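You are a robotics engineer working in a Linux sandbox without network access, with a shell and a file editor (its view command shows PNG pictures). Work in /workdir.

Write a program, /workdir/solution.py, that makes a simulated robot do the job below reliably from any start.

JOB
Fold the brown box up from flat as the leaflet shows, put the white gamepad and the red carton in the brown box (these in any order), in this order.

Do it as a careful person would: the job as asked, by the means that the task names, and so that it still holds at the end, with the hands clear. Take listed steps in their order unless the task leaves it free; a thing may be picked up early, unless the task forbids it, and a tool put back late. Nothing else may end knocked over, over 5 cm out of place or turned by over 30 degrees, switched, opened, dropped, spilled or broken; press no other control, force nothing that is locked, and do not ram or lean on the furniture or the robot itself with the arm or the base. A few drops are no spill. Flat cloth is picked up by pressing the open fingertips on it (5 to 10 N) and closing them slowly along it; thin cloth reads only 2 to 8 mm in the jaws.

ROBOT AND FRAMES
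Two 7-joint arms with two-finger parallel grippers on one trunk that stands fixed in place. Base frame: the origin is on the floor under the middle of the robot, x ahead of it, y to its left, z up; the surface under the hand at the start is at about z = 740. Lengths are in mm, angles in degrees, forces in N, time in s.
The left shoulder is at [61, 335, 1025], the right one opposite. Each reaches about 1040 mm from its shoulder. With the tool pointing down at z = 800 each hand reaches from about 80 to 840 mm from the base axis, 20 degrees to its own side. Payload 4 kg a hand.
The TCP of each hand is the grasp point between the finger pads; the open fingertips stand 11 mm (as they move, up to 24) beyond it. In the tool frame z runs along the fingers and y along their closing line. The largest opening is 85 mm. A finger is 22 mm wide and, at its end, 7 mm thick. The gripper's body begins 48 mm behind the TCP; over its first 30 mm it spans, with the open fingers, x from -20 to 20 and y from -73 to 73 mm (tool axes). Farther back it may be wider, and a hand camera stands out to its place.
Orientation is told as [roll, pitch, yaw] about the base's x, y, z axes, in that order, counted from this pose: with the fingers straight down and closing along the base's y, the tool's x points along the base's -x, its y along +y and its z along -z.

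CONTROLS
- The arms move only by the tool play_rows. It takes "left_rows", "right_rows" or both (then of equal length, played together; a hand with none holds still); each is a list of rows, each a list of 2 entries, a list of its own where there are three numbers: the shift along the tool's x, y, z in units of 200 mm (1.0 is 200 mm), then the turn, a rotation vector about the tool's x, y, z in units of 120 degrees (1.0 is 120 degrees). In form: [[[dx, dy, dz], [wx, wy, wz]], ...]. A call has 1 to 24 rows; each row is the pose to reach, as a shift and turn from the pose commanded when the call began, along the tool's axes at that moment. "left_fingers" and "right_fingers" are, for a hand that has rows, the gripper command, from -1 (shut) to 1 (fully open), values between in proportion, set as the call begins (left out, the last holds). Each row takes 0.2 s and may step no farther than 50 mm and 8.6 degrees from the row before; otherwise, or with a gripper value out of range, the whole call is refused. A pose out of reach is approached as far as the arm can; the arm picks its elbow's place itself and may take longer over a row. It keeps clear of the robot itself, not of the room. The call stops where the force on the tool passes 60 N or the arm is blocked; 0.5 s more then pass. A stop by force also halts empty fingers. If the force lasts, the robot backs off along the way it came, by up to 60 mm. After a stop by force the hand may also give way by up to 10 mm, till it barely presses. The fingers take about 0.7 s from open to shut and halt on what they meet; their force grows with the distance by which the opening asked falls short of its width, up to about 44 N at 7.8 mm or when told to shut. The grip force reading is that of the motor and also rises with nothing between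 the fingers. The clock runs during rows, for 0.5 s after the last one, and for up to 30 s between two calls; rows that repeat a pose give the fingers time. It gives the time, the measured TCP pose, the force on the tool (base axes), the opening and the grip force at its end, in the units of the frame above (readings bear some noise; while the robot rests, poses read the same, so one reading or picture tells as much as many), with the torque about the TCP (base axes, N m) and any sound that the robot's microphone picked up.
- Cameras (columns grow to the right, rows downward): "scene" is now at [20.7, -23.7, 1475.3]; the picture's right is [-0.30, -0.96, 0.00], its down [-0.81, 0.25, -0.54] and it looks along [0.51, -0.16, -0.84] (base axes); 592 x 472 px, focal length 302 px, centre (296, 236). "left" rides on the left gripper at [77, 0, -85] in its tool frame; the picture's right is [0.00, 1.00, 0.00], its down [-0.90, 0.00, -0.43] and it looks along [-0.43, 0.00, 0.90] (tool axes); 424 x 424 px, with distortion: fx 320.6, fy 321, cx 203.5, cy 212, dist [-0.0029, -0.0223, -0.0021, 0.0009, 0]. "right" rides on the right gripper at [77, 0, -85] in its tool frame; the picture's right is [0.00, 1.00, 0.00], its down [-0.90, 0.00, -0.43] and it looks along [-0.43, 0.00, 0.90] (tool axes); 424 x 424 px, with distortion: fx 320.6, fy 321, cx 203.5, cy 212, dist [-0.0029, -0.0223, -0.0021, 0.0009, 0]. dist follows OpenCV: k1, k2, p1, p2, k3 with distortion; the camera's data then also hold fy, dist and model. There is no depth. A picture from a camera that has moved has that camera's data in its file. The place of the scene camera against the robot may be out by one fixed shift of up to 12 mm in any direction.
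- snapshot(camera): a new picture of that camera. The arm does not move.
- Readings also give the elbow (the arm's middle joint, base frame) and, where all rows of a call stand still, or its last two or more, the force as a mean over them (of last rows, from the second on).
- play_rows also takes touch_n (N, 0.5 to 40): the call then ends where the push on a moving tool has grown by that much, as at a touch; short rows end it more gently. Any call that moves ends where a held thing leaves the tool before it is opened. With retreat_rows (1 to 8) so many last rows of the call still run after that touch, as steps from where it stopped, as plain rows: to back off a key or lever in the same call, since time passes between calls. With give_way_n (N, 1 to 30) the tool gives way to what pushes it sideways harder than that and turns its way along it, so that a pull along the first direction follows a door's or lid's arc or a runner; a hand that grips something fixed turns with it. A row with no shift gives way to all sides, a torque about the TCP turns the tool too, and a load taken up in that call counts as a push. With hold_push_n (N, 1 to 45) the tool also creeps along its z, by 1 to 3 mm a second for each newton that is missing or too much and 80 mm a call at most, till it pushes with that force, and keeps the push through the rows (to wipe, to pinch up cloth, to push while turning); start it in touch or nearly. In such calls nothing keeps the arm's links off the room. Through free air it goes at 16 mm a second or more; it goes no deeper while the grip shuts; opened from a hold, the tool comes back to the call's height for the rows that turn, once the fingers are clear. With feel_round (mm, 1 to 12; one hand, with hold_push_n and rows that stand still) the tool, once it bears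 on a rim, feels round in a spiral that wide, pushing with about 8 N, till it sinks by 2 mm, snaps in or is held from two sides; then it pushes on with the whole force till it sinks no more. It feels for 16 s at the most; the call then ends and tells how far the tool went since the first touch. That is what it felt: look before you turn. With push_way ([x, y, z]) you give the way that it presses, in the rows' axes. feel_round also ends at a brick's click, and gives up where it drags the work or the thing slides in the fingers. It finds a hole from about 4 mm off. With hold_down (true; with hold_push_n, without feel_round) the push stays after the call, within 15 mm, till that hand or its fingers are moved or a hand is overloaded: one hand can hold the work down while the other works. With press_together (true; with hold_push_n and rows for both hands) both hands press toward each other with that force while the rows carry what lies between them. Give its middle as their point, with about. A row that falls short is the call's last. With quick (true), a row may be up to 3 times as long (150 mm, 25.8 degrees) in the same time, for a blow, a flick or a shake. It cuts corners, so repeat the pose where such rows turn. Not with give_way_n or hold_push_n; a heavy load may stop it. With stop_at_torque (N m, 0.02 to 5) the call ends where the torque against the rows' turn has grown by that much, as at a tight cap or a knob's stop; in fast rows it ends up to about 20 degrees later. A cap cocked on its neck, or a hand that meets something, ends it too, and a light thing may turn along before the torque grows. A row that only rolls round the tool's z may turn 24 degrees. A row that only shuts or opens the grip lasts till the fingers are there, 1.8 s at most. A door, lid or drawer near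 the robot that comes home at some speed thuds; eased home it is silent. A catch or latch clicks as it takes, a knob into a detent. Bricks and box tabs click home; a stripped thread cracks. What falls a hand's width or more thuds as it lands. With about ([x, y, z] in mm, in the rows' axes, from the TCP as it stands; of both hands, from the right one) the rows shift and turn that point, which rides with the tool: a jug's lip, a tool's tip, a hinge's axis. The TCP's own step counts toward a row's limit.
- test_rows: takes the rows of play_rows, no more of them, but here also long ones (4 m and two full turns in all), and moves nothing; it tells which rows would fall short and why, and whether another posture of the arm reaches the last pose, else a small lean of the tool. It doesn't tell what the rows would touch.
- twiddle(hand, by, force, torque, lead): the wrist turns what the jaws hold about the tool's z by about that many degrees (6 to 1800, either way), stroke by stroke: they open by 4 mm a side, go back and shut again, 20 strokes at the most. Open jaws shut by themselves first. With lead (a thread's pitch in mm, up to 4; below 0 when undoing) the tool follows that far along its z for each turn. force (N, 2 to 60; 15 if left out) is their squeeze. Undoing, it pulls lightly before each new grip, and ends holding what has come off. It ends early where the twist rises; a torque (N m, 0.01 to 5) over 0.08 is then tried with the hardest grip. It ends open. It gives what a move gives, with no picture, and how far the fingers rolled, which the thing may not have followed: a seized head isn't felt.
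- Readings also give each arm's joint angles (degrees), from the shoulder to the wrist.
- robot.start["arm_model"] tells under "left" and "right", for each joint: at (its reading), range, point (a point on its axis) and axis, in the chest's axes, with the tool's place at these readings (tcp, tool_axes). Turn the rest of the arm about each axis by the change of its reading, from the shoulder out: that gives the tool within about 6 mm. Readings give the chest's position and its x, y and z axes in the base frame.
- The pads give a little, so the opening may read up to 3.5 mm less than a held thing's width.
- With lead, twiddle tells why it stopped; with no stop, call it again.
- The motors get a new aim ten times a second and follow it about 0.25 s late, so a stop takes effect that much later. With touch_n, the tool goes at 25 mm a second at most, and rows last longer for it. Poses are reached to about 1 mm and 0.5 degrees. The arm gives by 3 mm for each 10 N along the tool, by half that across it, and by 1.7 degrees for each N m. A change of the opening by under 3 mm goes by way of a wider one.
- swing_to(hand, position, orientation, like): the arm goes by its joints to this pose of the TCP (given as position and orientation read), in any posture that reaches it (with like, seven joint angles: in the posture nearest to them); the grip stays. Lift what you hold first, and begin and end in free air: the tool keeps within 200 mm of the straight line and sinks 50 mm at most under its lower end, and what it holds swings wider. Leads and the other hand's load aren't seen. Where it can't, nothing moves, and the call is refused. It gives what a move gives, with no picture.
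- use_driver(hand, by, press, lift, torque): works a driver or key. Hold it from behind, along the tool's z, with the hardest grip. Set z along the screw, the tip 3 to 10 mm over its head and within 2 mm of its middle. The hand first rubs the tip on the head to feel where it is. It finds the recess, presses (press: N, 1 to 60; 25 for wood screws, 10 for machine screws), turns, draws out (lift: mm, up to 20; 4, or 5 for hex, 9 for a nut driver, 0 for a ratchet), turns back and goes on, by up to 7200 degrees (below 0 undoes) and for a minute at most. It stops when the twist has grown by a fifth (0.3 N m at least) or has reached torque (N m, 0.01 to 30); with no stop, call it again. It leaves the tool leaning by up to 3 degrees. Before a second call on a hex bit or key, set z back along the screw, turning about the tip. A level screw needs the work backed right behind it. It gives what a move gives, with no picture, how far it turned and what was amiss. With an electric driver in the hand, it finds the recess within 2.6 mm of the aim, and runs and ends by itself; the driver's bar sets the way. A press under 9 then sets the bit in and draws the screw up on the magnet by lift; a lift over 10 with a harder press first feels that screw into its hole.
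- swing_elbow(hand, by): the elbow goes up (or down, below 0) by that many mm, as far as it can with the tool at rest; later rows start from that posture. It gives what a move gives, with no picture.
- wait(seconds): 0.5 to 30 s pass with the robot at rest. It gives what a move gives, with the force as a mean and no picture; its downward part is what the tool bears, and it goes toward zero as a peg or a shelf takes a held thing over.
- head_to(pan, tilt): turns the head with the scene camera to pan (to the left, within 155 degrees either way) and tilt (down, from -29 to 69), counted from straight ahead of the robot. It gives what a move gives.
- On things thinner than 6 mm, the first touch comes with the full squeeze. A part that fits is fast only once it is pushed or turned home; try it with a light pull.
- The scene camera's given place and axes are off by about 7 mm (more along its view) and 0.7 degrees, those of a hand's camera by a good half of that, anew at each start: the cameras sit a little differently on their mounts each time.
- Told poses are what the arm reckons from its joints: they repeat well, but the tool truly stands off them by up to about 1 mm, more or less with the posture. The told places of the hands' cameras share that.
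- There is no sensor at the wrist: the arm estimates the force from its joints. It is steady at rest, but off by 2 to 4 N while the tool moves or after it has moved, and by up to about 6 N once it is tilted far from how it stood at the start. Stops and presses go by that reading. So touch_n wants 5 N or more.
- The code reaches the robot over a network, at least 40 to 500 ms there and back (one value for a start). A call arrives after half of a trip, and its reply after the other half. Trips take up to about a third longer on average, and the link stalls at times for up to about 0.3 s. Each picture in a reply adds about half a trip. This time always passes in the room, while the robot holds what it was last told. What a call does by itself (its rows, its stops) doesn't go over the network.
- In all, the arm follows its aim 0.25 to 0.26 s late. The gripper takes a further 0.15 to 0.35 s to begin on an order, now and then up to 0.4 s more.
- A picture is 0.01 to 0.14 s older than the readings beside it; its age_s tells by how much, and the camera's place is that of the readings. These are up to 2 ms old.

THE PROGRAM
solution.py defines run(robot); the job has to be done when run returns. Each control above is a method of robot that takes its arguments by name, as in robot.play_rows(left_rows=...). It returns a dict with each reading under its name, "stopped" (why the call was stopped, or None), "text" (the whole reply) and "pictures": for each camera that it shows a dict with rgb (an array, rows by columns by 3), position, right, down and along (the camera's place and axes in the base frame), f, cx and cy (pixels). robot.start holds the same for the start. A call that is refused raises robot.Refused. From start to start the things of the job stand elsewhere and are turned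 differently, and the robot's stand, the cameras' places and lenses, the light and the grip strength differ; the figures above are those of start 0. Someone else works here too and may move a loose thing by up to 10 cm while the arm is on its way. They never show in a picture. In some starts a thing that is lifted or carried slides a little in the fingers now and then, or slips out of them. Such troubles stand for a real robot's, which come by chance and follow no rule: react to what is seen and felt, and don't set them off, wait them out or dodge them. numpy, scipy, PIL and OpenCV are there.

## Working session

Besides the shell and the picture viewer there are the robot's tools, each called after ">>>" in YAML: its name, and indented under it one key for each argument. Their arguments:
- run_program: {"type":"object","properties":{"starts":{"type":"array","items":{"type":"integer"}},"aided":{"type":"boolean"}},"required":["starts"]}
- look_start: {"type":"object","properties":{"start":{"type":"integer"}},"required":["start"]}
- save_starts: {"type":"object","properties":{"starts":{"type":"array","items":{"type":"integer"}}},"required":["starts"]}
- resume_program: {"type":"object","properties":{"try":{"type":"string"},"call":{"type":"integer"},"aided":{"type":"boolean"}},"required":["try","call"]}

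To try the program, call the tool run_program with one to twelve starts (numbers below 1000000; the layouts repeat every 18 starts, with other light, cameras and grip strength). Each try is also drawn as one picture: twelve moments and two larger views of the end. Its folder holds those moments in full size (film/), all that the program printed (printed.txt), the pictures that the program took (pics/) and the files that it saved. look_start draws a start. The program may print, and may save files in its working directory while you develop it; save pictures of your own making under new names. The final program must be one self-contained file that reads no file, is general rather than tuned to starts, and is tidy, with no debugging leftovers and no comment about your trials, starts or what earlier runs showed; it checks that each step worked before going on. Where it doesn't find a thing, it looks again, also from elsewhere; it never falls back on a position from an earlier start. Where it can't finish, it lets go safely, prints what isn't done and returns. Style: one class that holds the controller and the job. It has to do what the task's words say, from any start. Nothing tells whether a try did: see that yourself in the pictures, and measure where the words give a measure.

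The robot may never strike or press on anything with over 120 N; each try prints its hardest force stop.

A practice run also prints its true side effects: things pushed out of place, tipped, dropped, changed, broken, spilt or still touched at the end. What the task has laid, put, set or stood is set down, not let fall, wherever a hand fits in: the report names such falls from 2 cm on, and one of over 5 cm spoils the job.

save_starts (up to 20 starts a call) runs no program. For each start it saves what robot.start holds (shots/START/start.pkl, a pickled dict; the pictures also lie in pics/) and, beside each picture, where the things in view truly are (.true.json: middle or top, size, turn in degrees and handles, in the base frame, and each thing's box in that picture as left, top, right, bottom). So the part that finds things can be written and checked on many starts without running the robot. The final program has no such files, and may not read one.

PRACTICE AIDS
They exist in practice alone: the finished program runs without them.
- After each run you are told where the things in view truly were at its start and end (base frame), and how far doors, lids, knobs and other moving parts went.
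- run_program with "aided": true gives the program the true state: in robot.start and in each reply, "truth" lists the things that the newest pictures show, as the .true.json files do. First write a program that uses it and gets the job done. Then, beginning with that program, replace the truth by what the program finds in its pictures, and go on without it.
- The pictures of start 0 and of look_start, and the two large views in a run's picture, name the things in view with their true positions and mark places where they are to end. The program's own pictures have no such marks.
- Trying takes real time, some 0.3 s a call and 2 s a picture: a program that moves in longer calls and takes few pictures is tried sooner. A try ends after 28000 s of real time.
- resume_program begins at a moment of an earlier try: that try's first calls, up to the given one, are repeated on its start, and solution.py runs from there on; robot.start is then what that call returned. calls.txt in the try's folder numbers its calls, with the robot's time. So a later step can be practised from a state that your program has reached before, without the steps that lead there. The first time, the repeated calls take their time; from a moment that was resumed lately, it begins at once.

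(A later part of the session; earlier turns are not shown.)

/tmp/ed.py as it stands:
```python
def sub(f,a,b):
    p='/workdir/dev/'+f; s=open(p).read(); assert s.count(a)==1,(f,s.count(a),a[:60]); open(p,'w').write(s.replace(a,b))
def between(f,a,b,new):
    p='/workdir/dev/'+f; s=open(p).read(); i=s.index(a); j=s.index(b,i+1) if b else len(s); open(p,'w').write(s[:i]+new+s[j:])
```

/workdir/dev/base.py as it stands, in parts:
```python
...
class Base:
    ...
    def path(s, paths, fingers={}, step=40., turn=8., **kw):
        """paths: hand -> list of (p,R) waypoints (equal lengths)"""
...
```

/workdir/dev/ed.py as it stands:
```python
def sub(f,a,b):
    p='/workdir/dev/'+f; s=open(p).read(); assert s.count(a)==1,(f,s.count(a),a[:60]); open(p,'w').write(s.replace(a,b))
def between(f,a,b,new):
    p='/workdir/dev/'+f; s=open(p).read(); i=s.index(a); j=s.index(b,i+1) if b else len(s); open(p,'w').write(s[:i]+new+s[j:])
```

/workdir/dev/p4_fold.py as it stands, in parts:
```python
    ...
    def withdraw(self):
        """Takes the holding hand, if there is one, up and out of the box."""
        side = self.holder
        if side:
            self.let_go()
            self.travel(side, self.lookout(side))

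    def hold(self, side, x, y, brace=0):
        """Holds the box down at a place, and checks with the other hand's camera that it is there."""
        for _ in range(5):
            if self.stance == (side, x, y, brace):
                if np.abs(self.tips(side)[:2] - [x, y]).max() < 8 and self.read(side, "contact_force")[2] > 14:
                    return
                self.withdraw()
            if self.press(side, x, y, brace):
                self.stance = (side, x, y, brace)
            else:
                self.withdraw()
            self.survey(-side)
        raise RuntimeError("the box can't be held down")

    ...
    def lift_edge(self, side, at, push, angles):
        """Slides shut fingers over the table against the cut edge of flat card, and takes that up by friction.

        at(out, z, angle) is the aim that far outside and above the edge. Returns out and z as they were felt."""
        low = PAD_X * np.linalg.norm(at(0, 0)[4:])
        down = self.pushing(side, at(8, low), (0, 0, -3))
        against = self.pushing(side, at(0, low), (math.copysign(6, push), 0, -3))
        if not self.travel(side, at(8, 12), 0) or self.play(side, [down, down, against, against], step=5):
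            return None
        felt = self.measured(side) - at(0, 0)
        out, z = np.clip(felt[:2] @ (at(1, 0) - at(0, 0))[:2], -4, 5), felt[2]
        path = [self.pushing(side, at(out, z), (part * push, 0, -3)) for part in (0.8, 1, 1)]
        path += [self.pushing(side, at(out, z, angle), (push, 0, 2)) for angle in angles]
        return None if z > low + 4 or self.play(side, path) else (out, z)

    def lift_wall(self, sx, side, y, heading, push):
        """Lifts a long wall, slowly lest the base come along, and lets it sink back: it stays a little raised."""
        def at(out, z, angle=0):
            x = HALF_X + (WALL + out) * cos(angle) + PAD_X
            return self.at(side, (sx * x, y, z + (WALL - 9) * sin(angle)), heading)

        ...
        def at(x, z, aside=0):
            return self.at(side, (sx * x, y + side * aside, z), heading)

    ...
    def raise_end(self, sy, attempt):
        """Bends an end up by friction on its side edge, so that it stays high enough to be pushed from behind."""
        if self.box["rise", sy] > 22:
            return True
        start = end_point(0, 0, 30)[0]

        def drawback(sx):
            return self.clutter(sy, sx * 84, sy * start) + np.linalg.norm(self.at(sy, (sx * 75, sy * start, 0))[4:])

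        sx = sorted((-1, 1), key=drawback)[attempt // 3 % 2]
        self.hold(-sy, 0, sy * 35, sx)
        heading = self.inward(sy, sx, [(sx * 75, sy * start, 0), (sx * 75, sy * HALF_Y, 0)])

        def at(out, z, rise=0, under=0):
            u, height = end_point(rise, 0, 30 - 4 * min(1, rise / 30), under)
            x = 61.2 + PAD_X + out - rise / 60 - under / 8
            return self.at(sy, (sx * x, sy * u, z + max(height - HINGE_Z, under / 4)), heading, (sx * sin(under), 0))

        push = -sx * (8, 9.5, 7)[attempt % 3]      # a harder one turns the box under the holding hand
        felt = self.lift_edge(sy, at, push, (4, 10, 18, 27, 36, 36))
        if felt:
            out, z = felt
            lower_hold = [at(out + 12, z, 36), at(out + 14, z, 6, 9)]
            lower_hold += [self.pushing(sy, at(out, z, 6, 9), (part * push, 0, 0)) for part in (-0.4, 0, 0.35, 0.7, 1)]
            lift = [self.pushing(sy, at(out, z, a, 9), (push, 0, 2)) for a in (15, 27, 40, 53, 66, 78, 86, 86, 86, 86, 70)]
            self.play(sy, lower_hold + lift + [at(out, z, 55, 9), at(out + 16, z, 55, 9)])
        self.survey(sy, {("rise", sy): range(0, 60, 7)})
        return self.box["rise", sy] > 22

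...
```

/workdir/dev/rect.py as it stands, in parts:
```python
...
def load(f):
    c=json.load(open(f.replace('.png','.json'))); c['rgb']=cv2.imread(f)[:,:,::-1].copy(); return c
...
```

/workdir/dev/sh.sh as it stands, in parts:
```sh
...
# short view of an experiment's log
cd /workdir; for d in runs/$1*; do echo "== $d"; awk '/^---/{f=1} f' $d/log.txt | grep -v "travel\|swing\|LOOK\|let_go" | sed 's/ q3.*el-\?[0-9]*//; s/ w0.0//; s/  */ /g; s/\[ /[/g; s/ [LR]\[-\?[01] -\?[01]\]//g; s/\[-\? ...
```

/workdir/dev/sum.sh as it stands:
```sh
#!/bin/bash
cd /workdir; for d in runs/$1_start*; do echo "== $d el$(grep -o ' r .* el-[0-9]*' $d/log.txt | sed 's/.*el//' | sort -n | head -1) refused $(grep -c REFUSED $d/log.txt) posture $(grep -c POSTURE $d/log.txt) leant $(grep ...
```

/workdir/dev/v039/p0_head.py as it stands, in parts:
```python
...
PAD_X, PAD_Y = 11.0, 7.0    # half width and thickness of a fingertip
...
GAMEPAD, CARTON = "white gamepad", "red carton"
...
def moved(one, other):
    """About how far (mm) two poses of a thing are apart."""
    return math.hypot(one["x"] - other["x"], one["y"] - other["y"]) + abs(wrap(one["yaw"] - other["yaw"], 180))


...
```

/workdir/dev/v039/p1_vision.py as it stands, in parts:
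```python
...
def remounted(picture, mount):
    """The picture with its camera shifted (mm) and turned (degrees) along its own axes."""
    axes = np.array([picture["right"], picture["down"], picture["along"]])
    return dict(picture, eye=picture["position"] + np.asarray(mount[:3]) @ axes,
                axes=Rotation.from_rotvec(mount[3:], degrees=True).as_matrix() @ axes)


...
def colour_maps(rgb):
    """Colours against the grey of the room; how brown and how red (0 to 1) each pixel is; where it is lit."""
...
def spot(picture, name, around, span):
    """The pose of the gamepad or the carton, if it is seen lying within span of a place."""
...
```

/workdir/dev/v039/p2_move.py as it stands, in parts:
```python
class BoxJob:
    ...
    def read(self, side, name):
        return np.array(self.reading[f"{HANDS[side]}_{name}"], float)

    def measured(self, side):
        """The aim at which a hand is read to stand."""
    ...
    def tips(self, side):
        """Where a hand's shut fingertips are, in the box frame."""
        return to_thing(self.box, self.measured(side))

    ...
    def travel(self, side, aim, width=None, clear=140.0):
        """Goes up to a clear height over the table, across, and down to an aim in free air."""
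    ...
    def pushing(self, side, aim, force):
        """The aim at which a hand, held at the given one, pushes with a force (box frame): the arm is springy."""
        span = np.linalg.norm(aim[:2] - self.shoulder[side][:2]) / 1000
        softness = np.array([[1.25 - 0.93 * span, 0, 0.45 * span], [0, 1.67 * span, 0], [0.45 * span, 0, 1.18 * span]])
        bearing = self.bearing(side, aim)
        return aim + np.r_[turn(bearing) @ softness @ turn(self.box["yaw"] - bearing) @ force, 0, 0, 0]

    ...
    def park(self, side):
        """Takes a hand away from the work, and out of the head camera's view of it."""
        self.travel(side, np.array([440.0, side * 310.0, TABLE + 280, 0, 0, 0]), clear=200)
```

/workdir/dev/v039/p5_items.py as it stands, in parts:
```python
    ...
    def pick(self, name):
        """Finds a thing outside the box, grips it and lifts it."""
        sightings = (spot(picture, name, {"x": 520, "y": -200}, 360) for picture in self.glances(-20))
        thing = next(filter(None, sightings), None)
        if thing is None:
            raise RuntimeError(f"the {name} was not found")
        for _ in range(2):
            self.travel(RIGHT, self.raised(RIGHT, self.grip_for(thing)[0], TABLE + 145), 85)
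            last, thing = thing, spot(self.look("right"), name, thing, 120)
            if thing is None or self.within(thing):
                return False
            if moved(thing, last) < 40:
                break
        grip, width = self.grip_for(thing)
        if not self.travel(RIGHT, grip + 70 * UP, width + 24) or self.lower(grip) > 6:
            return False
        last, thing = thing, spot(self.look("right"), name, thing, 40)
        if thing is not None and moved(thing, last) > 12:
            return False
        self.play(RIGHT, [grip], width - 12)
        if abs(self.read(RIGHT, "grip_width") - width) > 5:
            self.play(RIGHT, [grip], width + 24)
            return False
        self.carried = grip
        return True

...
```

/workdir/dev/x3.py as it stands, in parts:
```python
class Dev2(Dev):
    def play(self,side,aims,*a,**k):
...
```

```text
truly, at the start (base frame, mm): brown box middle [637.0, -93.0, 741.0], turned 108.0 degrees; white gamepad middle [572.0, -384.0, 752.0], turned -7.0 degrees; brown box inside top [633.0, -94.0, 743.0], turned 108.0 degrees; red carton middle [711.0, -428.0, 755.0], turned -27.0 degrees; brown box right back ear middle [504.0, 6.0, 741.0], turned to 0.0 degrees (shut 90.0, open 0.0); brown box right wall top middle [585.0, 74.0, 741.0], turned to 0.0 degrees (shut 90.0, open 0.0); brown box right inner wall middle [574.0, 106.0, 741.0], turned to 0.0 degrees (shut 90.0, open 0.0); brown box right outer wall middle [595.0, 40.0, 741.0], turned to 0.0 degrees (shut 90.0, open 0.0); red tube cap middle [505.0, 241.0, 750.0], turned 90.0 degrees; brown box back wall middle [544.0, -123.0, 741.0], turned to 0.0 degrees (shut 90.0, open 0.0); brown box left back ear middle [585.0, -251.0, 741.0], turned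 to 0.0 degrees (shut 90.0, open 0.0); swab tube middle [505.0, 304.0, 780.0], turned -90.0 degrees; brown box right front ear middle [689.0, 64.0, 741.0], turned to 0.0 degrees (shut 90.0, open 0.0); brown box left inner wall middle [700.0, -293.0, 741.0], turned to 0.0 degrees (shut 90.0, open 0.0); brown box left wall top middle [690.0, -260.0, 741.0], turned to 0.0 degrees (shut 90.0, open 0.0); brown box left outer wall middle [679.0, -227.0, 741.0], turned to 0.0 degrees (shut 90.0, open 0.0)
truly, at the end (base frame, mm): brown box middle [641.0, -92.0, 741.0], turned 105.0 degrees; white gamepad middle [634.0, -73.0, 755.0], turned -75.0 degrees; brown box inside top [637.0, -93.0, 743.0], turned 105.0 degrees; red carton middle [659.0, -163.0, 758.0], turned 15.0 degrees; swab tube middle [505.0, 304.0, 780.0], turned -90.0 degrees; blue spray cap middle [505.0, 367.0, 753.0], turned 90.0 degrees; dusting brush middle [505.0, 430.0, 777.0], turned -90.0 degrees; red tube cap middle [505.0, 241.0, 750.0], turned 90.0 degrees; pocket spray middle [505.0, 493.0, 783.0], turned -90.0 degrees; brown box left back ear middle [632.0, -204.0, 773.0], turned to 89.6 degrees (shut 90.0, open 0.0); brown box left wall top middle [668.0, -194.0, 805.0], turned to 87.3 degrees (shut 90.0, open 0.0); brown box back wall middle [575.0, -110.0, 773.0], turned to 87.1 degrees (shut 90.0, open 0.0); brown box left inner wall middle [667.0, -190.0, 774.0], turned to 92.0 degrees (shut 90.0, open 0.0); black tray middle [670.0, 375.0, 754.0], turned -90.0 degrees; brown box right wall top middle [613.0, 9.0, 805.0], turned to 87.0 degrees (shut 90.0, open 0.0); brown box right outer wall middle [613.0, 12.0, 773.0], turned to 89.5 degrees (shut 90.0, open 0.0)
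truly, parts that move: brown box right back ear turns from 90 (shut) to 0 (open) degrees: 0 at the start, -27.6 to 160.4 on the way, 89.6 at the end; brown box right wall top turns from 90 (shut) to 0 (open) degrees: 0 at the start, 0 to 98.5 on the way, 87 at the end; brown box right inner wall turns from 90 (shut) to 0 (open) degrees: 0 at the start, 0 to 108.7 on the way, 92.3 at the end; brown box right outer wall turns from 90 (shut) to 0 (open) degrees: 0 at the start, 0 to 90.4 on the way, 89.5 at the end; brown box back wall turns from 90 (shut) to 0 (open) degrees: 0 at the start, 0 to 146.3 on the way, 87.1 at the end; brown box left back ear turns from 90 (shut) to 0 (open) degrees: 0 at the start, -27.6 to 160.2 on the way, 89.6 at the end; brown box right front ear turns from 90 (shut) to 0 (open) degrees: 0 at the start, -24.9 to 158.2 on the way, 89.6 at the end; brown box left inner wall turns from 90 (shut) to 0 (open) degrees: 0 at the start, 0 to 109.3 on the way, 92 at the end
True ['white gamepad', 'red carton']

start 86: the program ran to its end; ended at 600 s after 241 calls; force stops 0; side effects: none; picture: runs/043_start86/film.png
truly, at the start (base frame, mm): brown box middle [576.0, 48.0, 741.0], turned 71.0 degrees; white gamepad middle [655.0, -265.0, 752.0], turned 9.0 degrees; brown box inside top [572.0, 49.0, 743.0], turned 71.0 degrees; red carton middle [656.0, -376.0, 755.0], turned 15.0 degrees; brown box back wall middle [483.0, 79.0, 741.0], turned to 0.0 degrees (shut 90.0, open 0.0); brown box right back ear middle [527.0, 206.0, 741.0], turned to 0.0 degrees (shut 90.0, open 0.0); brown box right outer wall middle [621.0, 180.0, 741.0], turned to 0.0 degrees (shut 90.0, open 0.0); brown box front wall middle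 [669.0, 16.0, 741.0], turned to 0.0 degrees (shut 90.0, open 0.0); brown box right wall top middle [632.0, 213.0, 741.0], turned to 0.0 degrees (shut 90.0, open 0.0); brown box left back ear middle [441.0, -49.0, 741.0], turned to 0.0 degrees (shut 90.0, open 0.0); brown box left outer wall middle [531.0, -85.0, 741.0], turned to 0.0 degrees (shut 90.0, open 0.0); brown box right front ear middle [711.0, 144.0, 741.0], turned to 0.0 degrees (shut 90.0, open 0.0); red tube cap middle [505.0, 291.0, 750.0], turned 90.0 degrees; brown box right inner wall middle [643.0, 246.0, 741.0], turned to 0.0 degrees (shut 90.0, open 0.0); brown box left wall top middle [520.0, -118.0, 741.0], turned to 0.0 degrees (shut 90.0, open 0.0); brown box left front ear middle [624.0, -111.0, 741.0], turned to 0.0 degrees (shut 90.0, open 0.0)
truly, at the end (base frame, mm): brown box middle [579.0, 47.0, 741.0], turned 70.0 degrees; white gamepad middle [585.0, 68.0, 755.0], turned 70.0 degrees; brown box inside top [576.0, 49.0, 743.0], turned 70.0 degrees; red carton middle [552.0, -20.0, 758.0], turned -20.0 degrees; swab tube middle [505.0, 354.0, 780.0], turned -90.0 degrees; red tube cap middle [505.0, 291.0, 750.0], turned 90.0 degrees; blue spray cap middle [505.0, 417.0, 753.0], turned 90.0 degrees; dusting brush middle [505.0, 480.0, 777.0], turned -90.0 degrees; brown box right wall top middle [615.0, 147.0, 804.0], turned to 94.3 degrees (shut 90.0, open 0.0); brown box right outer wall middle [616.0, 150.0, 773.0], turned to 89.6 degrees (shut 90.0, open 0.0); pocket spray middle [505.0, 543.0, 783.0], turned -90.0 degrees; brown box right inner wall middle [613.0, 143.0, 773.0], turned to 85.0 degrees (shut 90.0, open 0.0); brown box left wall top middle [544.0, -52.0, 804.0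], turned to 90.8 degrees (shut 90.0, open 0.0); brown box back wall middle [516.0, 70.0, 773.0], turned to 89.1 degrees (shut 90.0, open 0.0); black tray middle [670.0, 425.0, 754.0], turned -90.0 degrees; brown box left outer wall middle [543.0, -55.0, 773.0], turned to 89.5 degrees (shut 90.0, open 0.0)
truly, parts that move: brown box back wall turns from 90 (shut) to 0 (open) degrees: 0 at the start, 0 to 149.6 on the way, 89.1 at the end; brown box right back ear turns from 90 (shut) to 0 (open) degrees: 0 at the start, -39 to 161.5 on the way, 89.6 at the end; brown box right outer wall turns from 90 (shut) to 0 (open) degrees: 0 at the start, 0 to 90.4 on the way, 89.6 at the end; brown box front wall turns from 90 (shut) to 0 (open) degrees: 0 at the start, 0 to 146.9 on the way, 87.2 at the end; brown box right wall top turns from 90 (shut) to 0 (open) degrees: 0 at the start, 0 to 99.8 on the way, 94.3 at the end; brown box left back ear turns from 90 (shut) to 0 (open) degrees: 0 at the start, -39 to 162.7 on the way, 89.6 at the end; brown box left outer wall turns from 90 (shut) to 0 (open) degrees: 0 at the start, 0 to 90.4 on the way, 89.5 at the end; brown box right front ear turns from 90 (shut) to 0 (open) degrees: 0 at the start, -27.9 to 157.5 on the way, 89.6 at the end
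True ['white gamepad', 'red carton']

start 77: the program ran to its end; ended at 634 s after 244 calls; force stops 0; side effects: none; picture: runs/043_start77/film.png
truly, at the start (base frame, mm): brown box middle [398.0, -155.0, 741.0], turned 75.0 degrees; white gamepad middle [537.0, -368.0, 752.0], turned -12.0 degrees; brown box inside top [394.0, -154.0, 743.0], turned 75.0 degrees; red carton middle [562.0, -180.0, 755.0], turned -9.0 degrees; brown box right wall top middle [442.0, 14.0, 741.0], turned to 0.0 degrees (shut 90.0, open 0.0); brown box right inner wall middle [451.0, 47.0, 741.0], turned to 0.0 degrees (shut 90.0, open 0.0); brown box right outer wall middle [434.0, -20.0, 741.0], turned to 0.0 degrees (shut 90.0, open 0.0); brown box right front ear middle [526.0, -50.0, 741.0], turned to 0.0 degrees (shut 90.0, open 0.0); brown box right back ear middle [339.0, -1.0, 741.0], turned to 0.0 degrees (shut 90.0, open 0.0); brown box front wall middle [493.0, -180.0, 741.0], turned to 0.0 degrees (shut 90.0, open 0.0); brown box back wall middle [303.0, -131.0, 741.0], turned to 0.0 degrees (shut 90.0, open 0.0); brown box left wall top middle [354.0, -325.0, 741.0], turned to 0.0 degrees (shut 90.0, open 0.0); brown box left outer wall middle [363.0, -291.0, 741.0], turned to 0.0 degrees (shut 90.0, open 0.0); brown box left inner wall middle [345.0, -358.0, 741.0], turned to 0.0 degrees (shut 90.0, open 0.0); brown box left back ear middle [270.0, -261.0, 741.0], turned to 0.0 degrees (shut 90.0, open 0.0); brown box left front ear middle [458.0, -310.0, 741.0], turned to 0.0 degrees (shut 90.0, open 0.0)
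truly, at the end (base frame, mm): brown box middle [399.0, -158.0, 741.0], turned 74.0 degrees; white gamepad middle [404.0, -137.0, 755.0], turned 74.0 degrees; brown box inside top [395.0, -157.0, 743.0], turned 74.0 degrees; red carton middle [379.0, -227.0, 758.0], turned -16.0 degrees; brown box left wall top middle [370.0, -260.0, 804.0], turned to 93.8 degrees (shut 90.0, open 0.0); brown box left outer wall middle [369.0, -263.0, 773.0], turned to 89.6 degrees (shut 90.0, open 0.0); brown box left inner wall middle [371.0, -256.0, 773.0], turned to 85.6 degrees (shut 90.0, open 0.0); brown box front wall middle [464.0, -177.0, 773.0], turned to 88.2 degrees (shut 90.0, open 0.0); swab tube middle [305.0, 354.0, 780.0], turned -90.0 degrees; black tray middle [470.0, 425.0, 754.0], turned -90.0 degrees; red tube cap middle [305.0, 291.0, 750.0], turned 90.0 degrees; blue spray cap middle [305.0, 417.0, 753.0], turned 90.0 degrees; brown box back wall middle [334.0, -140.0, 773.0], turned to 88.9 degrees (shut 90.0, open 0.0); dusting brush middle [305.0, 480.0, 777.0], turned -90.0 degrees; brown box right wall top middle [428.0, -57.0, 804.0], turned to 92.7 degrees (shut 90.0, open 0.0); care kit leaflet middle [719.0, 415.0, 873.0], turned -90.0 degrees
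truly, parts that move: brown box right wall top turns from 90 (shut) to 0 (open) degrees: 0 at the start, 0 to 99.9 on the way, 92.7 at the end; brown box right inner wall turns from 90 (shut) to 0 (open) degrees: 0 at the start, 0 to 110.8 on the way, 86.6 at the end; brown box right outer wall turns from 90 (shut) to 0 (open) degrees: 0 at the start, 0 to 90.4 on the way, 89.6 at the end; brown box right front ear turns from 90 (shut) to 0 (open) degrees: 0 at the start, -32.6 to 158.3 on the way, 89.6 at the end; brown box right back ear turns from 90 (shut) to 0 (open) degrees: 0 at the start, -37 to 160.1 on the way, 89.6 at the end; brown box front wall turns from 90 (shut) to 0 (open) degrees: 0 at the start, 0 to 148.1 on the way, 88.2 at the end; brown box back wall turns from 90 (shut) to 0 (open) degrees: 0 at the start, 0 to 149.1 on the way, 88.9 at the end; brown box left wall top turns from 90 (shut) to 0 (open) degrees: 0 at the start, 0 to 98.6 on the way, 93.8 at the end
True ['white gamepad', 'red carton']
```

```bash
cd /workdir; dev/sum.sh 043
```

```text
== runs/043_start74 el-346 refused 0 posture 1 leant 0: fold_wall (-1, 0) t96;fold_wall (-1, 1) t114; Done: the box is folded up and both things lie in it. 
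== runs/043_start77 el-388 refused 0 posture 4 leant 0:  Done: the box is folded up and both things lie in it. 
== runs/043_start78 el-334 refused 0 posture 0 leant 0: raise_end (-1, 0) t368; Done: the box is folded up and both things lie in it. 
== runs/043_start79 el-325 refused 0 posture 0 leant 0:  Done: the box is folded up and both things lie in it. 
== runs/043_start81 el-361 refused 0 posture 0 leant 0: put_in ('red carton', 0) t548; Done: the box is folded up and both things lie in it. 
== runs/043_start82 el-359 refused 0 posture 2 leant 0:  Done: the box is folded up and both things lie in it. 
== runs/043_start83 el-390 refused 0 posture 0 leant 0:  Done: the box is folded up and both things lie in it. 
== runs/043_start84 el-318 refused 11 posture 0 leant 0: raise_end (1, 0) t542; Stopped: the box can't be held down Not done: the brown box is not folded up; the white gamepad is not in  
== runs/043_start85 el-327 refused 0 posture 7 leant 0: raise_end (1, 0) t476;raise_end (1, 1) t509; Done: the box is folded up and both things lie in it. 
== runs/043_start86 el-331 refused 0 posture 0 leant 0:  Done: the box is folded up and both things lie in it. 
== runs/043_start87 el-344 refused 0 posture 0 leant 0:  Done: the box is folded up and both things lie in it. 
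== runs/043_start88 el-324 refused 0 posture 2 leant 0:  Done: the box is folded up and both things lie in it. 
```

```bash
cd /workdir; mkdir -p dev/v043; cp dev/p?_*.py dev/v043/; f(){ sed 's/ w0.0//; s/  */ /g; s/\[ /[/g; s/ F[0-9]* N[0-9]*//g; s/ [LR]\[[0-9 -]*\]//g; s/\[[0-9 -]*|/[/g' | cut -c1-$1; }; awk '/STEP lock_end/{f=1} f' runs/043_start84/log.txt | grep -v "^[0-9]* travel" | head -19 | f 330
```

```text
STEP lock_end (-1, 0) True t482
484 let_go l [2.9 41.1 16.6] e0.6 F[-0.3 1.2 -0.1] q3 17 q7 -149 el131 R[90 86 93] [5.6 2.1 -0.3]
490 swing:withdraw l [-34.7 109.7 219.8] e0.4 F[-0.9 1. -2.7] q3 14 q7 -112 el177 R[90 86 93] [5.6 2.1 -0.3]
 REFUSED swing_to it found no way there; nothing moved
492 swing:press r [-32.4 -110. 219.7] e0.6 F[-1.5 0.3 1.8] q3 4 q7 43 el-274 R[90 86 93] [5.6 2.1 -0.3]
499 swing:press r [-31.3 10.6 180.2] e0.5 F[-1.2 -0.6 0.8] q3 10 q7 -59 el-192 R[90 86 93] [5.6 2.1 -0.3]
504 press r [0.5 35.3 4.1] e22.2 F[-10.4 -0.5 39.6] q3 -6 q7 -65 el-168 R[90 86 93] [5.6 2.1 -0.3]
505 press r [0.5 35.3 4.1] e22.2 F[-10.2 -0.7 39.5] q3 -6 q7 -65 el-168 R[90 86 93] [5.6 2.1 -0.3]
 LOOK 22 l t508 s0.92 [2.4 -2. -0.2] est R[90 180] true R[90 86 93]
523 swing:lift_edge l [79.8 208.3 140.3] e0.6 F[-1.3 0.2 -0.9] q3 8 q7 108 el282 R[90 86 93] [3.8 -2.2 -0.2]
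528 lift_edge l [75.6 208.7 -0.2] e0.0 F[-1.3 1.3 0.7] q3 5 q7 110 el222 R[90 86 93] [3.8 -2.2 0.8] !stopped in row 8 (right hand): the force on the tool passed its limit at 60 N (the readings are from after the
542 swing:survey l [-35.1 110.2 220.2] e0.3 F[0.6 2.2 -1.2] w85.2 q3 13 q7 -112 el181 R[90 86 93] [3.8 -2.2 0.8]
 LOOK 23 l t542 s0.89 [2.7 -1.9 -0.6] est R[90 180] true R[90 86 93]
STEP raise_end (1, 0) False t542
544 let_go r [1.8 29.1 38.8] e22.5 F[-0.5 -0.2 0.9] q3 -5 q7 -66 el-173 R[90 86 93] [2.7 -1.9 -0.6]
546 settle:let_go r [-3.2 31.3 16.8] e0.8 F[-1.3 -0.2 -0.4] q3 -6 q7 -65 el-170 R[90 86 93] [2.7 -1.9 -0.6]
554 swing:withdraw r [-34.6 -110.1 219.9] e0.4 F[-0.4 -0.4 -0.6] q3 9 q7 46 el-263 R[90 86 93] [2.7 -1.9 -0.6]
 REFUSED swing_to it found no way there; nothing moved
556 swing:press r [-34.6 -110.1 219.7] e0.5 F[-0.5 -0.3 -0.1] q3 9 q7 46 el-263 R[90 86 93] [2.7 -1.9 -0.6]
```

```bash
cd /workdir; f(){ sed 's/ q3.*el-\?[0-9]*//; s/ w0.0//; s/  */ /g; s/\[ /[/g; s/ [LR]\[[0-9 -]*\]//g; s/\[[0-9 -]*|/[/g' | cut -c1-$1; }; awk '/CALIB/{f=1} /STEP fold_wall \(-1, 2/{exit} f' runs/043_start74/log.txt | grep -v "^[0-9]* travel\|swing" | f 170; echo; awk '/STEP lock_end/{f=1} /STEP raise_end \(1, 2/{exit} f' runs/043_start85/log.txt | grep -v "^[0-9]* travel\|swing\|let_go" | f 200 | sed 's/ F[0-9]* N[0-9]*//g; s/ R\[[0-9 ]*\]//g'
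```

```text
 CALIB [-0.7 -0.5 0.1] [1. -0. 1.2 0.3 -0.2 -0.2] [-0.7 0. 6. 0. 0. 0. ]
54 press r [35.1 -46.9 3.1] e26.6 F[10.4 3.2 37.8] F0 N0 [-0.6 0.5 0.1]
56 press r [35.1 -46.9 3.1] e26.6 F[10.1 3.3 38.3] F0 N0 [-0.6 0.5 0.1]
 LOOK 6 l t56 s0.93 [-0.7 -0.1 0.1] est F0 N0 true F0 N0
66 lift_edge l [-147.7 -34.1 -1.1] e13.1 F[-18. 2.7 4.6] F0 N0 [-0.7 -1.1 0.1]
72 lift_edge l [-109. -35.1 42.5] e0.9 F[0.7 1.3 -0.7] F0 N0 [-0.7 -1.1 0.1]
73 lift_wall l [-146.9 -34.4 4.6] e1.1 F[-2. 0.6 0. ] F0 N0 [-0.7 -1.1 0.1]
78 bend_wall l [-34.2 40.3 21.8] e0.7 F[1.4 0.6 -0.9] F0 N0 [-0.7 -1.1 0.1]
92 bend_wall l [-110.2 15.4 38.1] e0.4 F[-0.5 0.5 0.1] F0 N0 [-0.7 -1.1 0.1]
 LOOK 7 l t96 s0.93 [-0.6 -0.6 0.2] est F0 N0 true F0 N0
STEP fold_wall (-1, 0) False t96
107 lift_edge l [-146.3 -34.4 -1.1] e11.7 F[-16.6 2.2 3.5] F0 N0 [-0.6 -0.6 0.2]
109 lift_edge l [-139.1 -34.2 3.9] e0.0 F[-1. 0.6 -0.7] F0 N1 [2.4 0.3 0.2] !stopped in row 8 (right hand): the force on the tool passed its limit at 60 N (the readings a
 LOOK 8 l t114 s0.91 [0.3 -0.3 0.4] est F0 N0 true F0 N1
STEP fold_wall (-1, 1) False t114
117 let_go r [45.4 -44.8 39.7] e26.1 F[1.1 0.8 1.3] F0 N1 [0.3 -0.3 0.4]
118 settle:let_go r [33.6 -47.4 16.5] e0.4 F[-0.2 0.2 1. ] F0 N1 [0.3 -0.3 0.4]
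134 press r [34.5 -49.2 2.3] e25.4 F[8.9 1.8 37.6] w1.1 F0 N1 [0.3 -0.3 0.4]
135 press r [34.6 -49.2 2.3] e25.4 F[8.8 1.5 37.6] w1.1 F0 N1 [0.3 -0.3 0.4]
 LOOK 9 l t135 s0.92 [0.2 -0.4 0.4] est F0 N0 true F0 N1
146 lift_edge l [-140.8 -34.5 -0.1] e6.3 F[-8.1 1.3 3.6] F0 N1 [-0.8 -0.3 0.4]
152 lift_edge l [-119.3 -34.5 46.4] e11.5 F[-16.7 4.5 12.1] F0 N49 [-0.8 -0.3 0.4]
153 lift_wall l [-146.2 -34.3 4.8] e0.8 F[0.7 0.7 0.1] F0 N21 [0.2 -0.4 0.4]
158 bend_wall l [-39.3 39.5 29.9] e10.2 F[-10.9 3.8 19. ] F0 N144 [-0.8 -0.3 0.4]
172 bend_wall l [-110.7 15. 38.2] e0.8 F[0.1 0.1 0.5] F0 N90 [-0.8 -0.3 0.4]
 LOOK 10 l t176 s0.97 [-0.4 -0.3 -0.5] est F0 N91 true F0 N90

STEP lock_end (-1, 0) True t416
432 press r [0.3 35.5 4.5] e19.5 F[-6.8 2.7 41.2] [2.7 0.5 0.4]
433 press r [0.3 35.5 4.5] e19.5 F[-6.7 3.2 41.2] [2.7 0.5 0.4]
 LOOK 22 l t436 s0.91 [1.4 0. 0.4] est true
454 lift_edge l [74.1 209.1 -0.3] e5.4 F[11.9 2.4 2.5] [1.4 0. 0.4]
456 lift_edge l [68.9 187.1 56.2] e0.3 F[0.9 1.3 0.9] L[0 1 0] [1.4 0. 0.4]
462 raise_end l [87.7 169.8 73. ] e0.8 F[-0.1 0.3 -0.2] L[11 0 1] [2.2 -0.5 0.4]
 LOOK 23 l t476 s0.92 [1.5 0.3 -0.1] est L[14 0] true L[11 0 1]
STEP raise_end (1, 0) False t476
495 lift_edge l [73.9 207.9 0. ] e0.0 F[-0.8 -0.6 1.3] L[10 0 1] [2.3 -0.3 0.9] !stopped in row 8 (right hand): the force on the tool passed its limit at 60 N (the readings are fro
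 LOOK 24 l t509 s0.91 [1.7 0.1 0.2] est L[14 0] true L[10 0 1]
STEP raise_end (1, 1) False t509
528 press r [0.3 35. 4.2] e19.1 F[-7.3 2.3 43.5] L[10 0 1] [1.7 0.1 0.2]
529 press r [0.3 35. 4.3] e19.2 F[-6.5 2.3 39.3] L[10 0 1] [1.7 0.1 0.2]
 LOOK 25 l t529 s0.93 [1.7 0.1 0.3] est L[14 0] true L[10 0 1]
547 lift_edge l [74.2 208.4 -0.1] e5.5 F[11.8 1.7 1.9] L[10 0 1] [1.7 0.1 0.3]
550 lift_edge l [73.5 185.8 55.7] e3.9 F[7.6 -0.5 1.2] L[43 4 3] [2.3 0.9 0.3]
555 raise_end l [88.4 170.4 73. ] e0.3 F[-1. -0.3 -0.4] L[37 1 1] [2.3 0.9 0.3]
 LOOK 26 l t569 s0.91 [2.1 0.3 0.1] est L[38 0] true L[37 1 1]
```

```bash
cd /workdir; f(){ sed 's/ w0.0//; s/  */ /g; s/\[ /[/g; s/ F[0-9]* N[0-9]*//g; s/ [LR]\[[0-9 -]*\]//g; s/\[[0-9 -]*|/[/g; s/ R\[90 86 93\]//; s/\[2.7 -1.9 -0.6\]//' | cut -c1-$1; }; awk '/STEP raise_end \(1, 0/{f=1} f' runs/043_start84/log.txt | sed -n '4,22p' | f 200; grep -c REFUSED runs/043_start84/log.txt; grep -B1 -A1 REFUSED runs/043_start84/log.txt | head -8 | f 120; grep -h POSTURE runs/043_start85/log.txt | head -3 | f 150
```

```text
548 travel:withdraw r [-2.8 31.1 140.3] e0.5 F[-1.5 -2.1 1.4] q3 -5 q7 -68 el-195 
554 swing:withdraw r [-34.6 -110.1 219.9] e0.4 F[-0.4 -0.4 -0.6] q3 9 q7 46 el-263 
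554 travel:withdraw r [-34.6 -110.1 219.9] e0.4 F[-0.4 -0.4 -0.6] q3 9 q7 46 el-263 
556 travel:press r [-34.6 -110.1 219.7] e0.5 F[-0.5 -0.3 -0.1] q3 9 q7 46 el-263 
 REFUSED swing_to it found no way there; nothing moved
556 swing:press r [-34.6 -110.1 219.7] e0.5 F[-0.5 -0.3 -0.1] q3 9 q7 46 el-263 
 REFUSED swing_to it found no way there; nothing moved
556 swing:press r [-34.6 -110.1 219.7] e0.5 F[-0.5 -0.3 -0.1] q3 9 q7 46 el-263 
558 let_go r [-34.8 -110.1 231.6] e0.2 F[-1.5 -0.8 0.4] q3 9 q7 46 el-265 
560 travel:withdraw r [-34.4 -109.9 220.3] e0.6 F[-2.2 -0. 0.7] q3 8 q7 46 el-264 
 LOOK 24 l t560 s0.95 [2.7 -1.9 -0.5] est R[90 180] true
562 travel:press r [-34.4 -109.9 220.3] e0.6 F[-1.9 0.1 0.7] q3 8 q7 46 el-264 [2.7 -1.9 -0.5]
 REFUSED swing_to it found no way there; nothing moved
562 swing:press r [-34.4 -109.9 220.3] e0.6 F[-1.9 0.1 0.7] q3 8 q7 46 el-264 [2.7 -1.9 -0.5]
 REFUSED swing_to it found no way there; nothing moved
562 swing:press r [-34.4 -109.9 220.3] e0.6 F[-1.9 0.1 0.7] q3 8 q7 46 el-264 [2.7 -1.9 -0.5]
564 let_go r [-34.2 -109.6 232.7] e0.5 F[-1.1 0.3 1.1] q3 9 q7 46 el-265 [2.7 -1.9 -0.5]
566 travel:withdraw r [-34.8 -110. 220. ] e0.2 F[-0.3 -0.3 1.3] q3 8 q7 46 el-264 [2.7 -1.9 -0.5]
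 LOOK 25 l t566 s0.95 [2.8 -1.8 -0.5] est R[90 180] true
11
492 travel:press r [-32.4 -110. 219.7] e0.6 F[-1.5 0.3 1.8] q3 4 q7 43 el-274 [5.6 2.1 -0.3]
 REFUSED swing_to it found no way there; nothing moved
492 swing:press r [-32.4 -110. 219.7] e0.6 F[-1.5 0.3 1.8] q3 4 q7 43 el-274 [5.6 2.1 -0.3]
--
556 travel:press r [-34.6 -110.1 219.7] e0.5 F[-0.5 -0.3 -0.1] q3 9 q7 46 el-263 
 REFUSED swing_to it found no way there; nothing moved
556 swing:press r [-34.6 -110.1 219.7] e0.5 F[-0.5 -0.3 -0.1] q3 9 q7 46 el-263 
 REFUSED swing_to it found no way there; nothing moved
 POSTURE [56.9 0.6 12. 116.2 -0.1 63.2 -159.8] [-5. 0.1 -5.4 -0. 0.3 -0.1 -0.4]
 POSTURE [45.8 1.7 12. 121.5 -1.2 36.9 2. ] [-8.9 0. -9.4 0.1 0.9 -0.4 -1.1]
 POSTURE [43. 2.1 12. 121. -3.6 37. 7.4] [-6.1 0.1 -6.3 -0. 0.2 -0.3 -0.4]
```

```bash
cd /workdir; f(){ sed 's/ q3.*el-\?[0-9]*//; s/ w0.0//; s/  */ /g; s/\[ /[/g; s/ F[0-9]* N[0-9]*//g; s/ [LR]\[[^]]*\]//g' | cut -c1-$1; }; awk "/STEP put_in \('white/{f=1} /STEP put_in \('red carton', 0/{exit} f" runs/043_start81/log.txt | grep -v "^[0-9]* travel\|swing" | f 200; for d in runs/043_start*; do grep "^[0-9]* lift_edge" $d/log.txt | f 60 | awk '{print $4,$5,$6,$8}' | tr -d '[]F' | awk '$3<3 && ($1<100 && $1>-100){printf "(%s %s)", $1,$4}'; done
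```

```text
STEP put_in ('white gamepad', 0) True t526
 ITEM 31 red carton [731.1 -424.9 153. ] s1.00 ([711.0, -428.0, 755.0], -27.0, 0)
 ITEM 32 red carton [711.5 -429.2 153.5] s0.99 ([711.0, -428.0, 755.0], -27.0, 0)
539 lower r [-17.6 -340.6 8.7] e0.3 F[1.5 0.6 4. ] w85.3 [0.6 3.2 0.1]
 LOOK 34 r t545 s0.99 [0.9 3.2 0. ] est true
(-73.1 -9.6)(-73.4 e6.2)(-71.9 -5.3)(73.1 9.9)(73.7 9.3)(74.5 11.6)(74.3 8.3)(75.4 13.1)(-73.6 -10.4)(-72.4 -8.3)(72.9 10.2)(-71.5 -3.2)(73.3 11.1)(-72.7 -8.2)(-71.6 e3.8)(74.8 8.9)(75.6 -1.3)(74.5 13.7)(74.1 11.9)(73.9 e0.0)(74.2 11.8)(-74. -9.8)(75.6 11.6)(-72.1 -9.)(-71.7 -6.9)(-72.8 -8.1)(73.5 6.9)
```

```bash
cd /workdir; grep ITEM runs/043_start81/log.txt | tail -2; grep -B8 "STEP raise_end (-1, 0) False" runs/043_start78/log.txt | grep "[0-9] lift_edge\|raise_end" | sed 's/ q3.*el-\?[0-9]*//; s/  */ /g' | cut -c1-140; cat dev/p?_*.py > /tmp/sol.py; python3 - <<'E'
import sys,pickle,glob; sys.path.insert(0,'/tmp')
from sol import *
d=pickle.load(open('runs/043_start81/look_33.pkl','rb'))
p=remounted({**d['pic'],**colour_maps(d['pic']['rgb'])},d['mount'])
print(d['T'][CARTON]['centre'],d['T'][CARTON]['yaw'],spot(p,CARTON,dict(x=711.5,y=-429.2),40))
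E
```

```text
  ITEM 36 red carton [ 731.5 -425.2  152.8] s1.00 ([711.0, -428.0, 755.0], -27.0, 0)
  ITEM 37 red carton [ 711.7 -429.   153.8] s0.94 ([711.0, -428.0, 755.0], -27.0, 0)
348 lift_edge r [ 73.7 -208.4 -0.1] e7.5 F[ 9.3 -0.5 1.6] w0.0 F87 N90 L[91 93] R[90 92] [ 1.4 0.6 -0.6]
351 lift_edge r [ 67.3 -184.9 56.2] e0.8 F[ 0.1 -0.3 -0.6] w0.0 F87 N90 L[91 93] R[90 92|0 1 0] [ 2.4 0.7 -0.6]
355 raise_end r [ 87.4 -170.4 72.9] e0.4 F[ 0.1 -1.1 0. ] w0.0 F87 N90 L[91 93] R[90 92] [ 2.4 0.7 -0.6]
STEP raise_end (-1, 0) False t368
[711.0, -428.0, 755.0] -27.0 {'x': np.float64(711.8374640991465), 'y': np.float64(-429.2237249231352), 'yaw': np.float64(166.6828801508209), 'score': np.float64(0.34782608695652173), 'size': (60.0, 34.0, 31.0)}
```

```bash
cd /workdir; python3 - <<'E'
import sys; sys.path.insert(0,'dev')
from ed import *
between('p4_fold.py','        low = PAD_X * np.linalg.norm(at(0, 0)[4:])','        path = [self.pushing(side, at(out, z), (part * push','''        low = PAD_X * np.linalg.norm(at(0, 0)[4:])
        against = self.pushing(side, at(2 if push < 0 else 0, low), (math.copysign(6, push), 0, -3))
        for gap in (8, 3):      # fingers that come down beside the table catch on its edge
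            down = self.pushing(side, at(gap, low), (0, 0, -3))
            if not self.travel(side, at(gap, 12), 0, clear=140 if gap == 8 else 0):
                return None
            if self.play(side, [down, down, against, against], step=5):
                return None
            felt = self.measured(side) - at(0, 0)
            out, z = felt[:2] @ (at(1, 0) - at(0, 0))[:2], felt[2]
            if out < 6:
                break
        else:
            return None
''')
sub('p4_fold.py','return None if z > low + 4 or self.play(side, path) else (out, z)','return None if z > low + 4 or self.play(side, path) else (out, z)')
sub('p4_fold.py','''        for _ in range(5):
            if self.stance == (side, x, y, brace):
                if np.abs(self.tips(side)[:2] - [x, y]).max() < 8 and self.read(side, "contact_force")[2] > 14:
                    return
                self.withdraw()
''','''        for attempt in range(5):
            if self.stance == (side, x, y, brace):
                if np.abs(self.tips(side)[:2] - [x, y]).max() < 8 and self.read(side, "contact_force")[2] > 14:
                    return
                self.withdraw()
            elif attempt:       # the other hand may have been in the way
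                self.park(-side)
''')
sub('p4_fold.py','(4, 10, 18, 27, 36, 36))','(*range(2, 19, 2), 21, 24, 28, 32, 36, 36))')
sub('p5_items.py','if thing is not None and moved(thing, last) > 12:','if thing is not None and moved(thing, last) > (12 if thing["score"] > 0.6 else 25):')
E
grep -n "def lift_edge" -A22 dev/p4_fold.py
```

```text
57:    def lift_edge(self, side, at, push, angles):
58-        """Slides shut fingers over the table against the cut edge of flat card, and takes that up by friction.
59-
60-        at(out, z, angle) is the aim that far outside and above the edge. Returns out and z as they were felt."""
61-        low = PAD_X * np.linalg.norm(at(0, 0)[4:])
62-        against = self.pushing(side, at(2 if push < 0 else 0, low), (math.copysign(6, push), 0, -3))
63-        for gap in (8, 3):      # fingers that come down beside the table catch on its edge
64-            down = self.pushing(side, at(gap, low), (0, 0, -3))
65-            if not self.travel(side, at(gap, 12), 0, clear=140 if gap == 8 else 0):
66-                return None
67-            if self.play(side, [down, down, against, against], step=5):
68-                return None
69-            felt = self.measured(side) - at(0, 0)
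70-            out, z = felt[:2] @ (at(1, 0) - at(0, 0))[:2], felt[2]
71-            if out < 6:
72-                break
73-        else:
74-            return None
75-        path = [self.pushing(side, at(out, z), (part * push, 0, -3)) for part in (0.8, 1, 1)]
76-        path += [self.pushing(side, at(out, z, angle), (push, 0, 2)) for angle in angles]
77-        return None if z > low + 4 or self.play(side, path) else (out, z)
78-
79-    def lift_wall(self, sx, side, y, heading, push):
```

```bash
cd /workdir; python3 - <<'E'
import sys; sys.path.insert(0,'dev')
from ed import *
between('p4_fold.py','        low = PAD_X * np.linalg.norm(at(0, 0)[4:])','        path = [self.pushing(side, at(out, z), (part * push','''        low, far = PAD_X * np.linalg.norm(at(0, 0)[4:]), push < 0
        against = self.pushing(side, at(2 if far else 0, low), (-6 if far else 6, 0, -3))
        if not self.travel(side, at(8, 12), 0):
            return None
        for gap in (8, 3):
            down = self.pushing(side, at(gap, low), (0, 0, -3))
            if self.play(side, [at(8, low + 5), at(gap, low + 3), down, down, against, against], step=5):
                return None
            felt = self.measured(side) - at(0, 0)
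            out, z = felt[:2] @ (at(1, 0) - at(0, 0))[:2], felt[2]
            if far or out < 4.5:        # else the fingers have caught on the table's own edge
                break
''')
E
python3 dev/mock.py 9 5 2>&1 | tail -3; dev/mk.sh < dev/run_fold.py && echo built
```

```text
9 True {'white gamepad': [1.0, 24.0], 'red carton': [1.0, -68.0]} 536 202 -355 Done: the box is folded up and both things lie in it.
5 True {'white gamepad': [-0.0, 23.0], 'red carton': [0.0, -69.0]} 546 207 -386 Done: the box is folded up and both things lie in it.
built
```

```bash
cd /workdir; grep -H "^[0-9]* \(carry\|lower\|pick\|release\|settle:carry\).*!" runs/0[34]*/log.txt | sed 's/ q3.*!/ !/; s/  */ /g; s/runs.//; s/.log.txt//' | cut -c1-150 | grep -v "touch\|push on" | tail -12; grep -h "^[0-9]* carry" runs/043*/log.txt | sed 's/.* w\([0-9.]*\) .*/\1/' | tr '\n' ' '
```

```text
030_start46:572 carry r [ 128.4 -142.3 100.9] e0.0 F[-1. 3.5 0.3] w48.1 !stopped in row 9 (right hand): the held thing left the tool; the commanded po
52.4 59.9 52.4 60.1 51.8 60.2 52.4 60.4 52.4 60.5 52.0 60.0 52.5 60.9 52.1 61.9 52.0 60.1 52.3 60.1 52.5 59.8 
```

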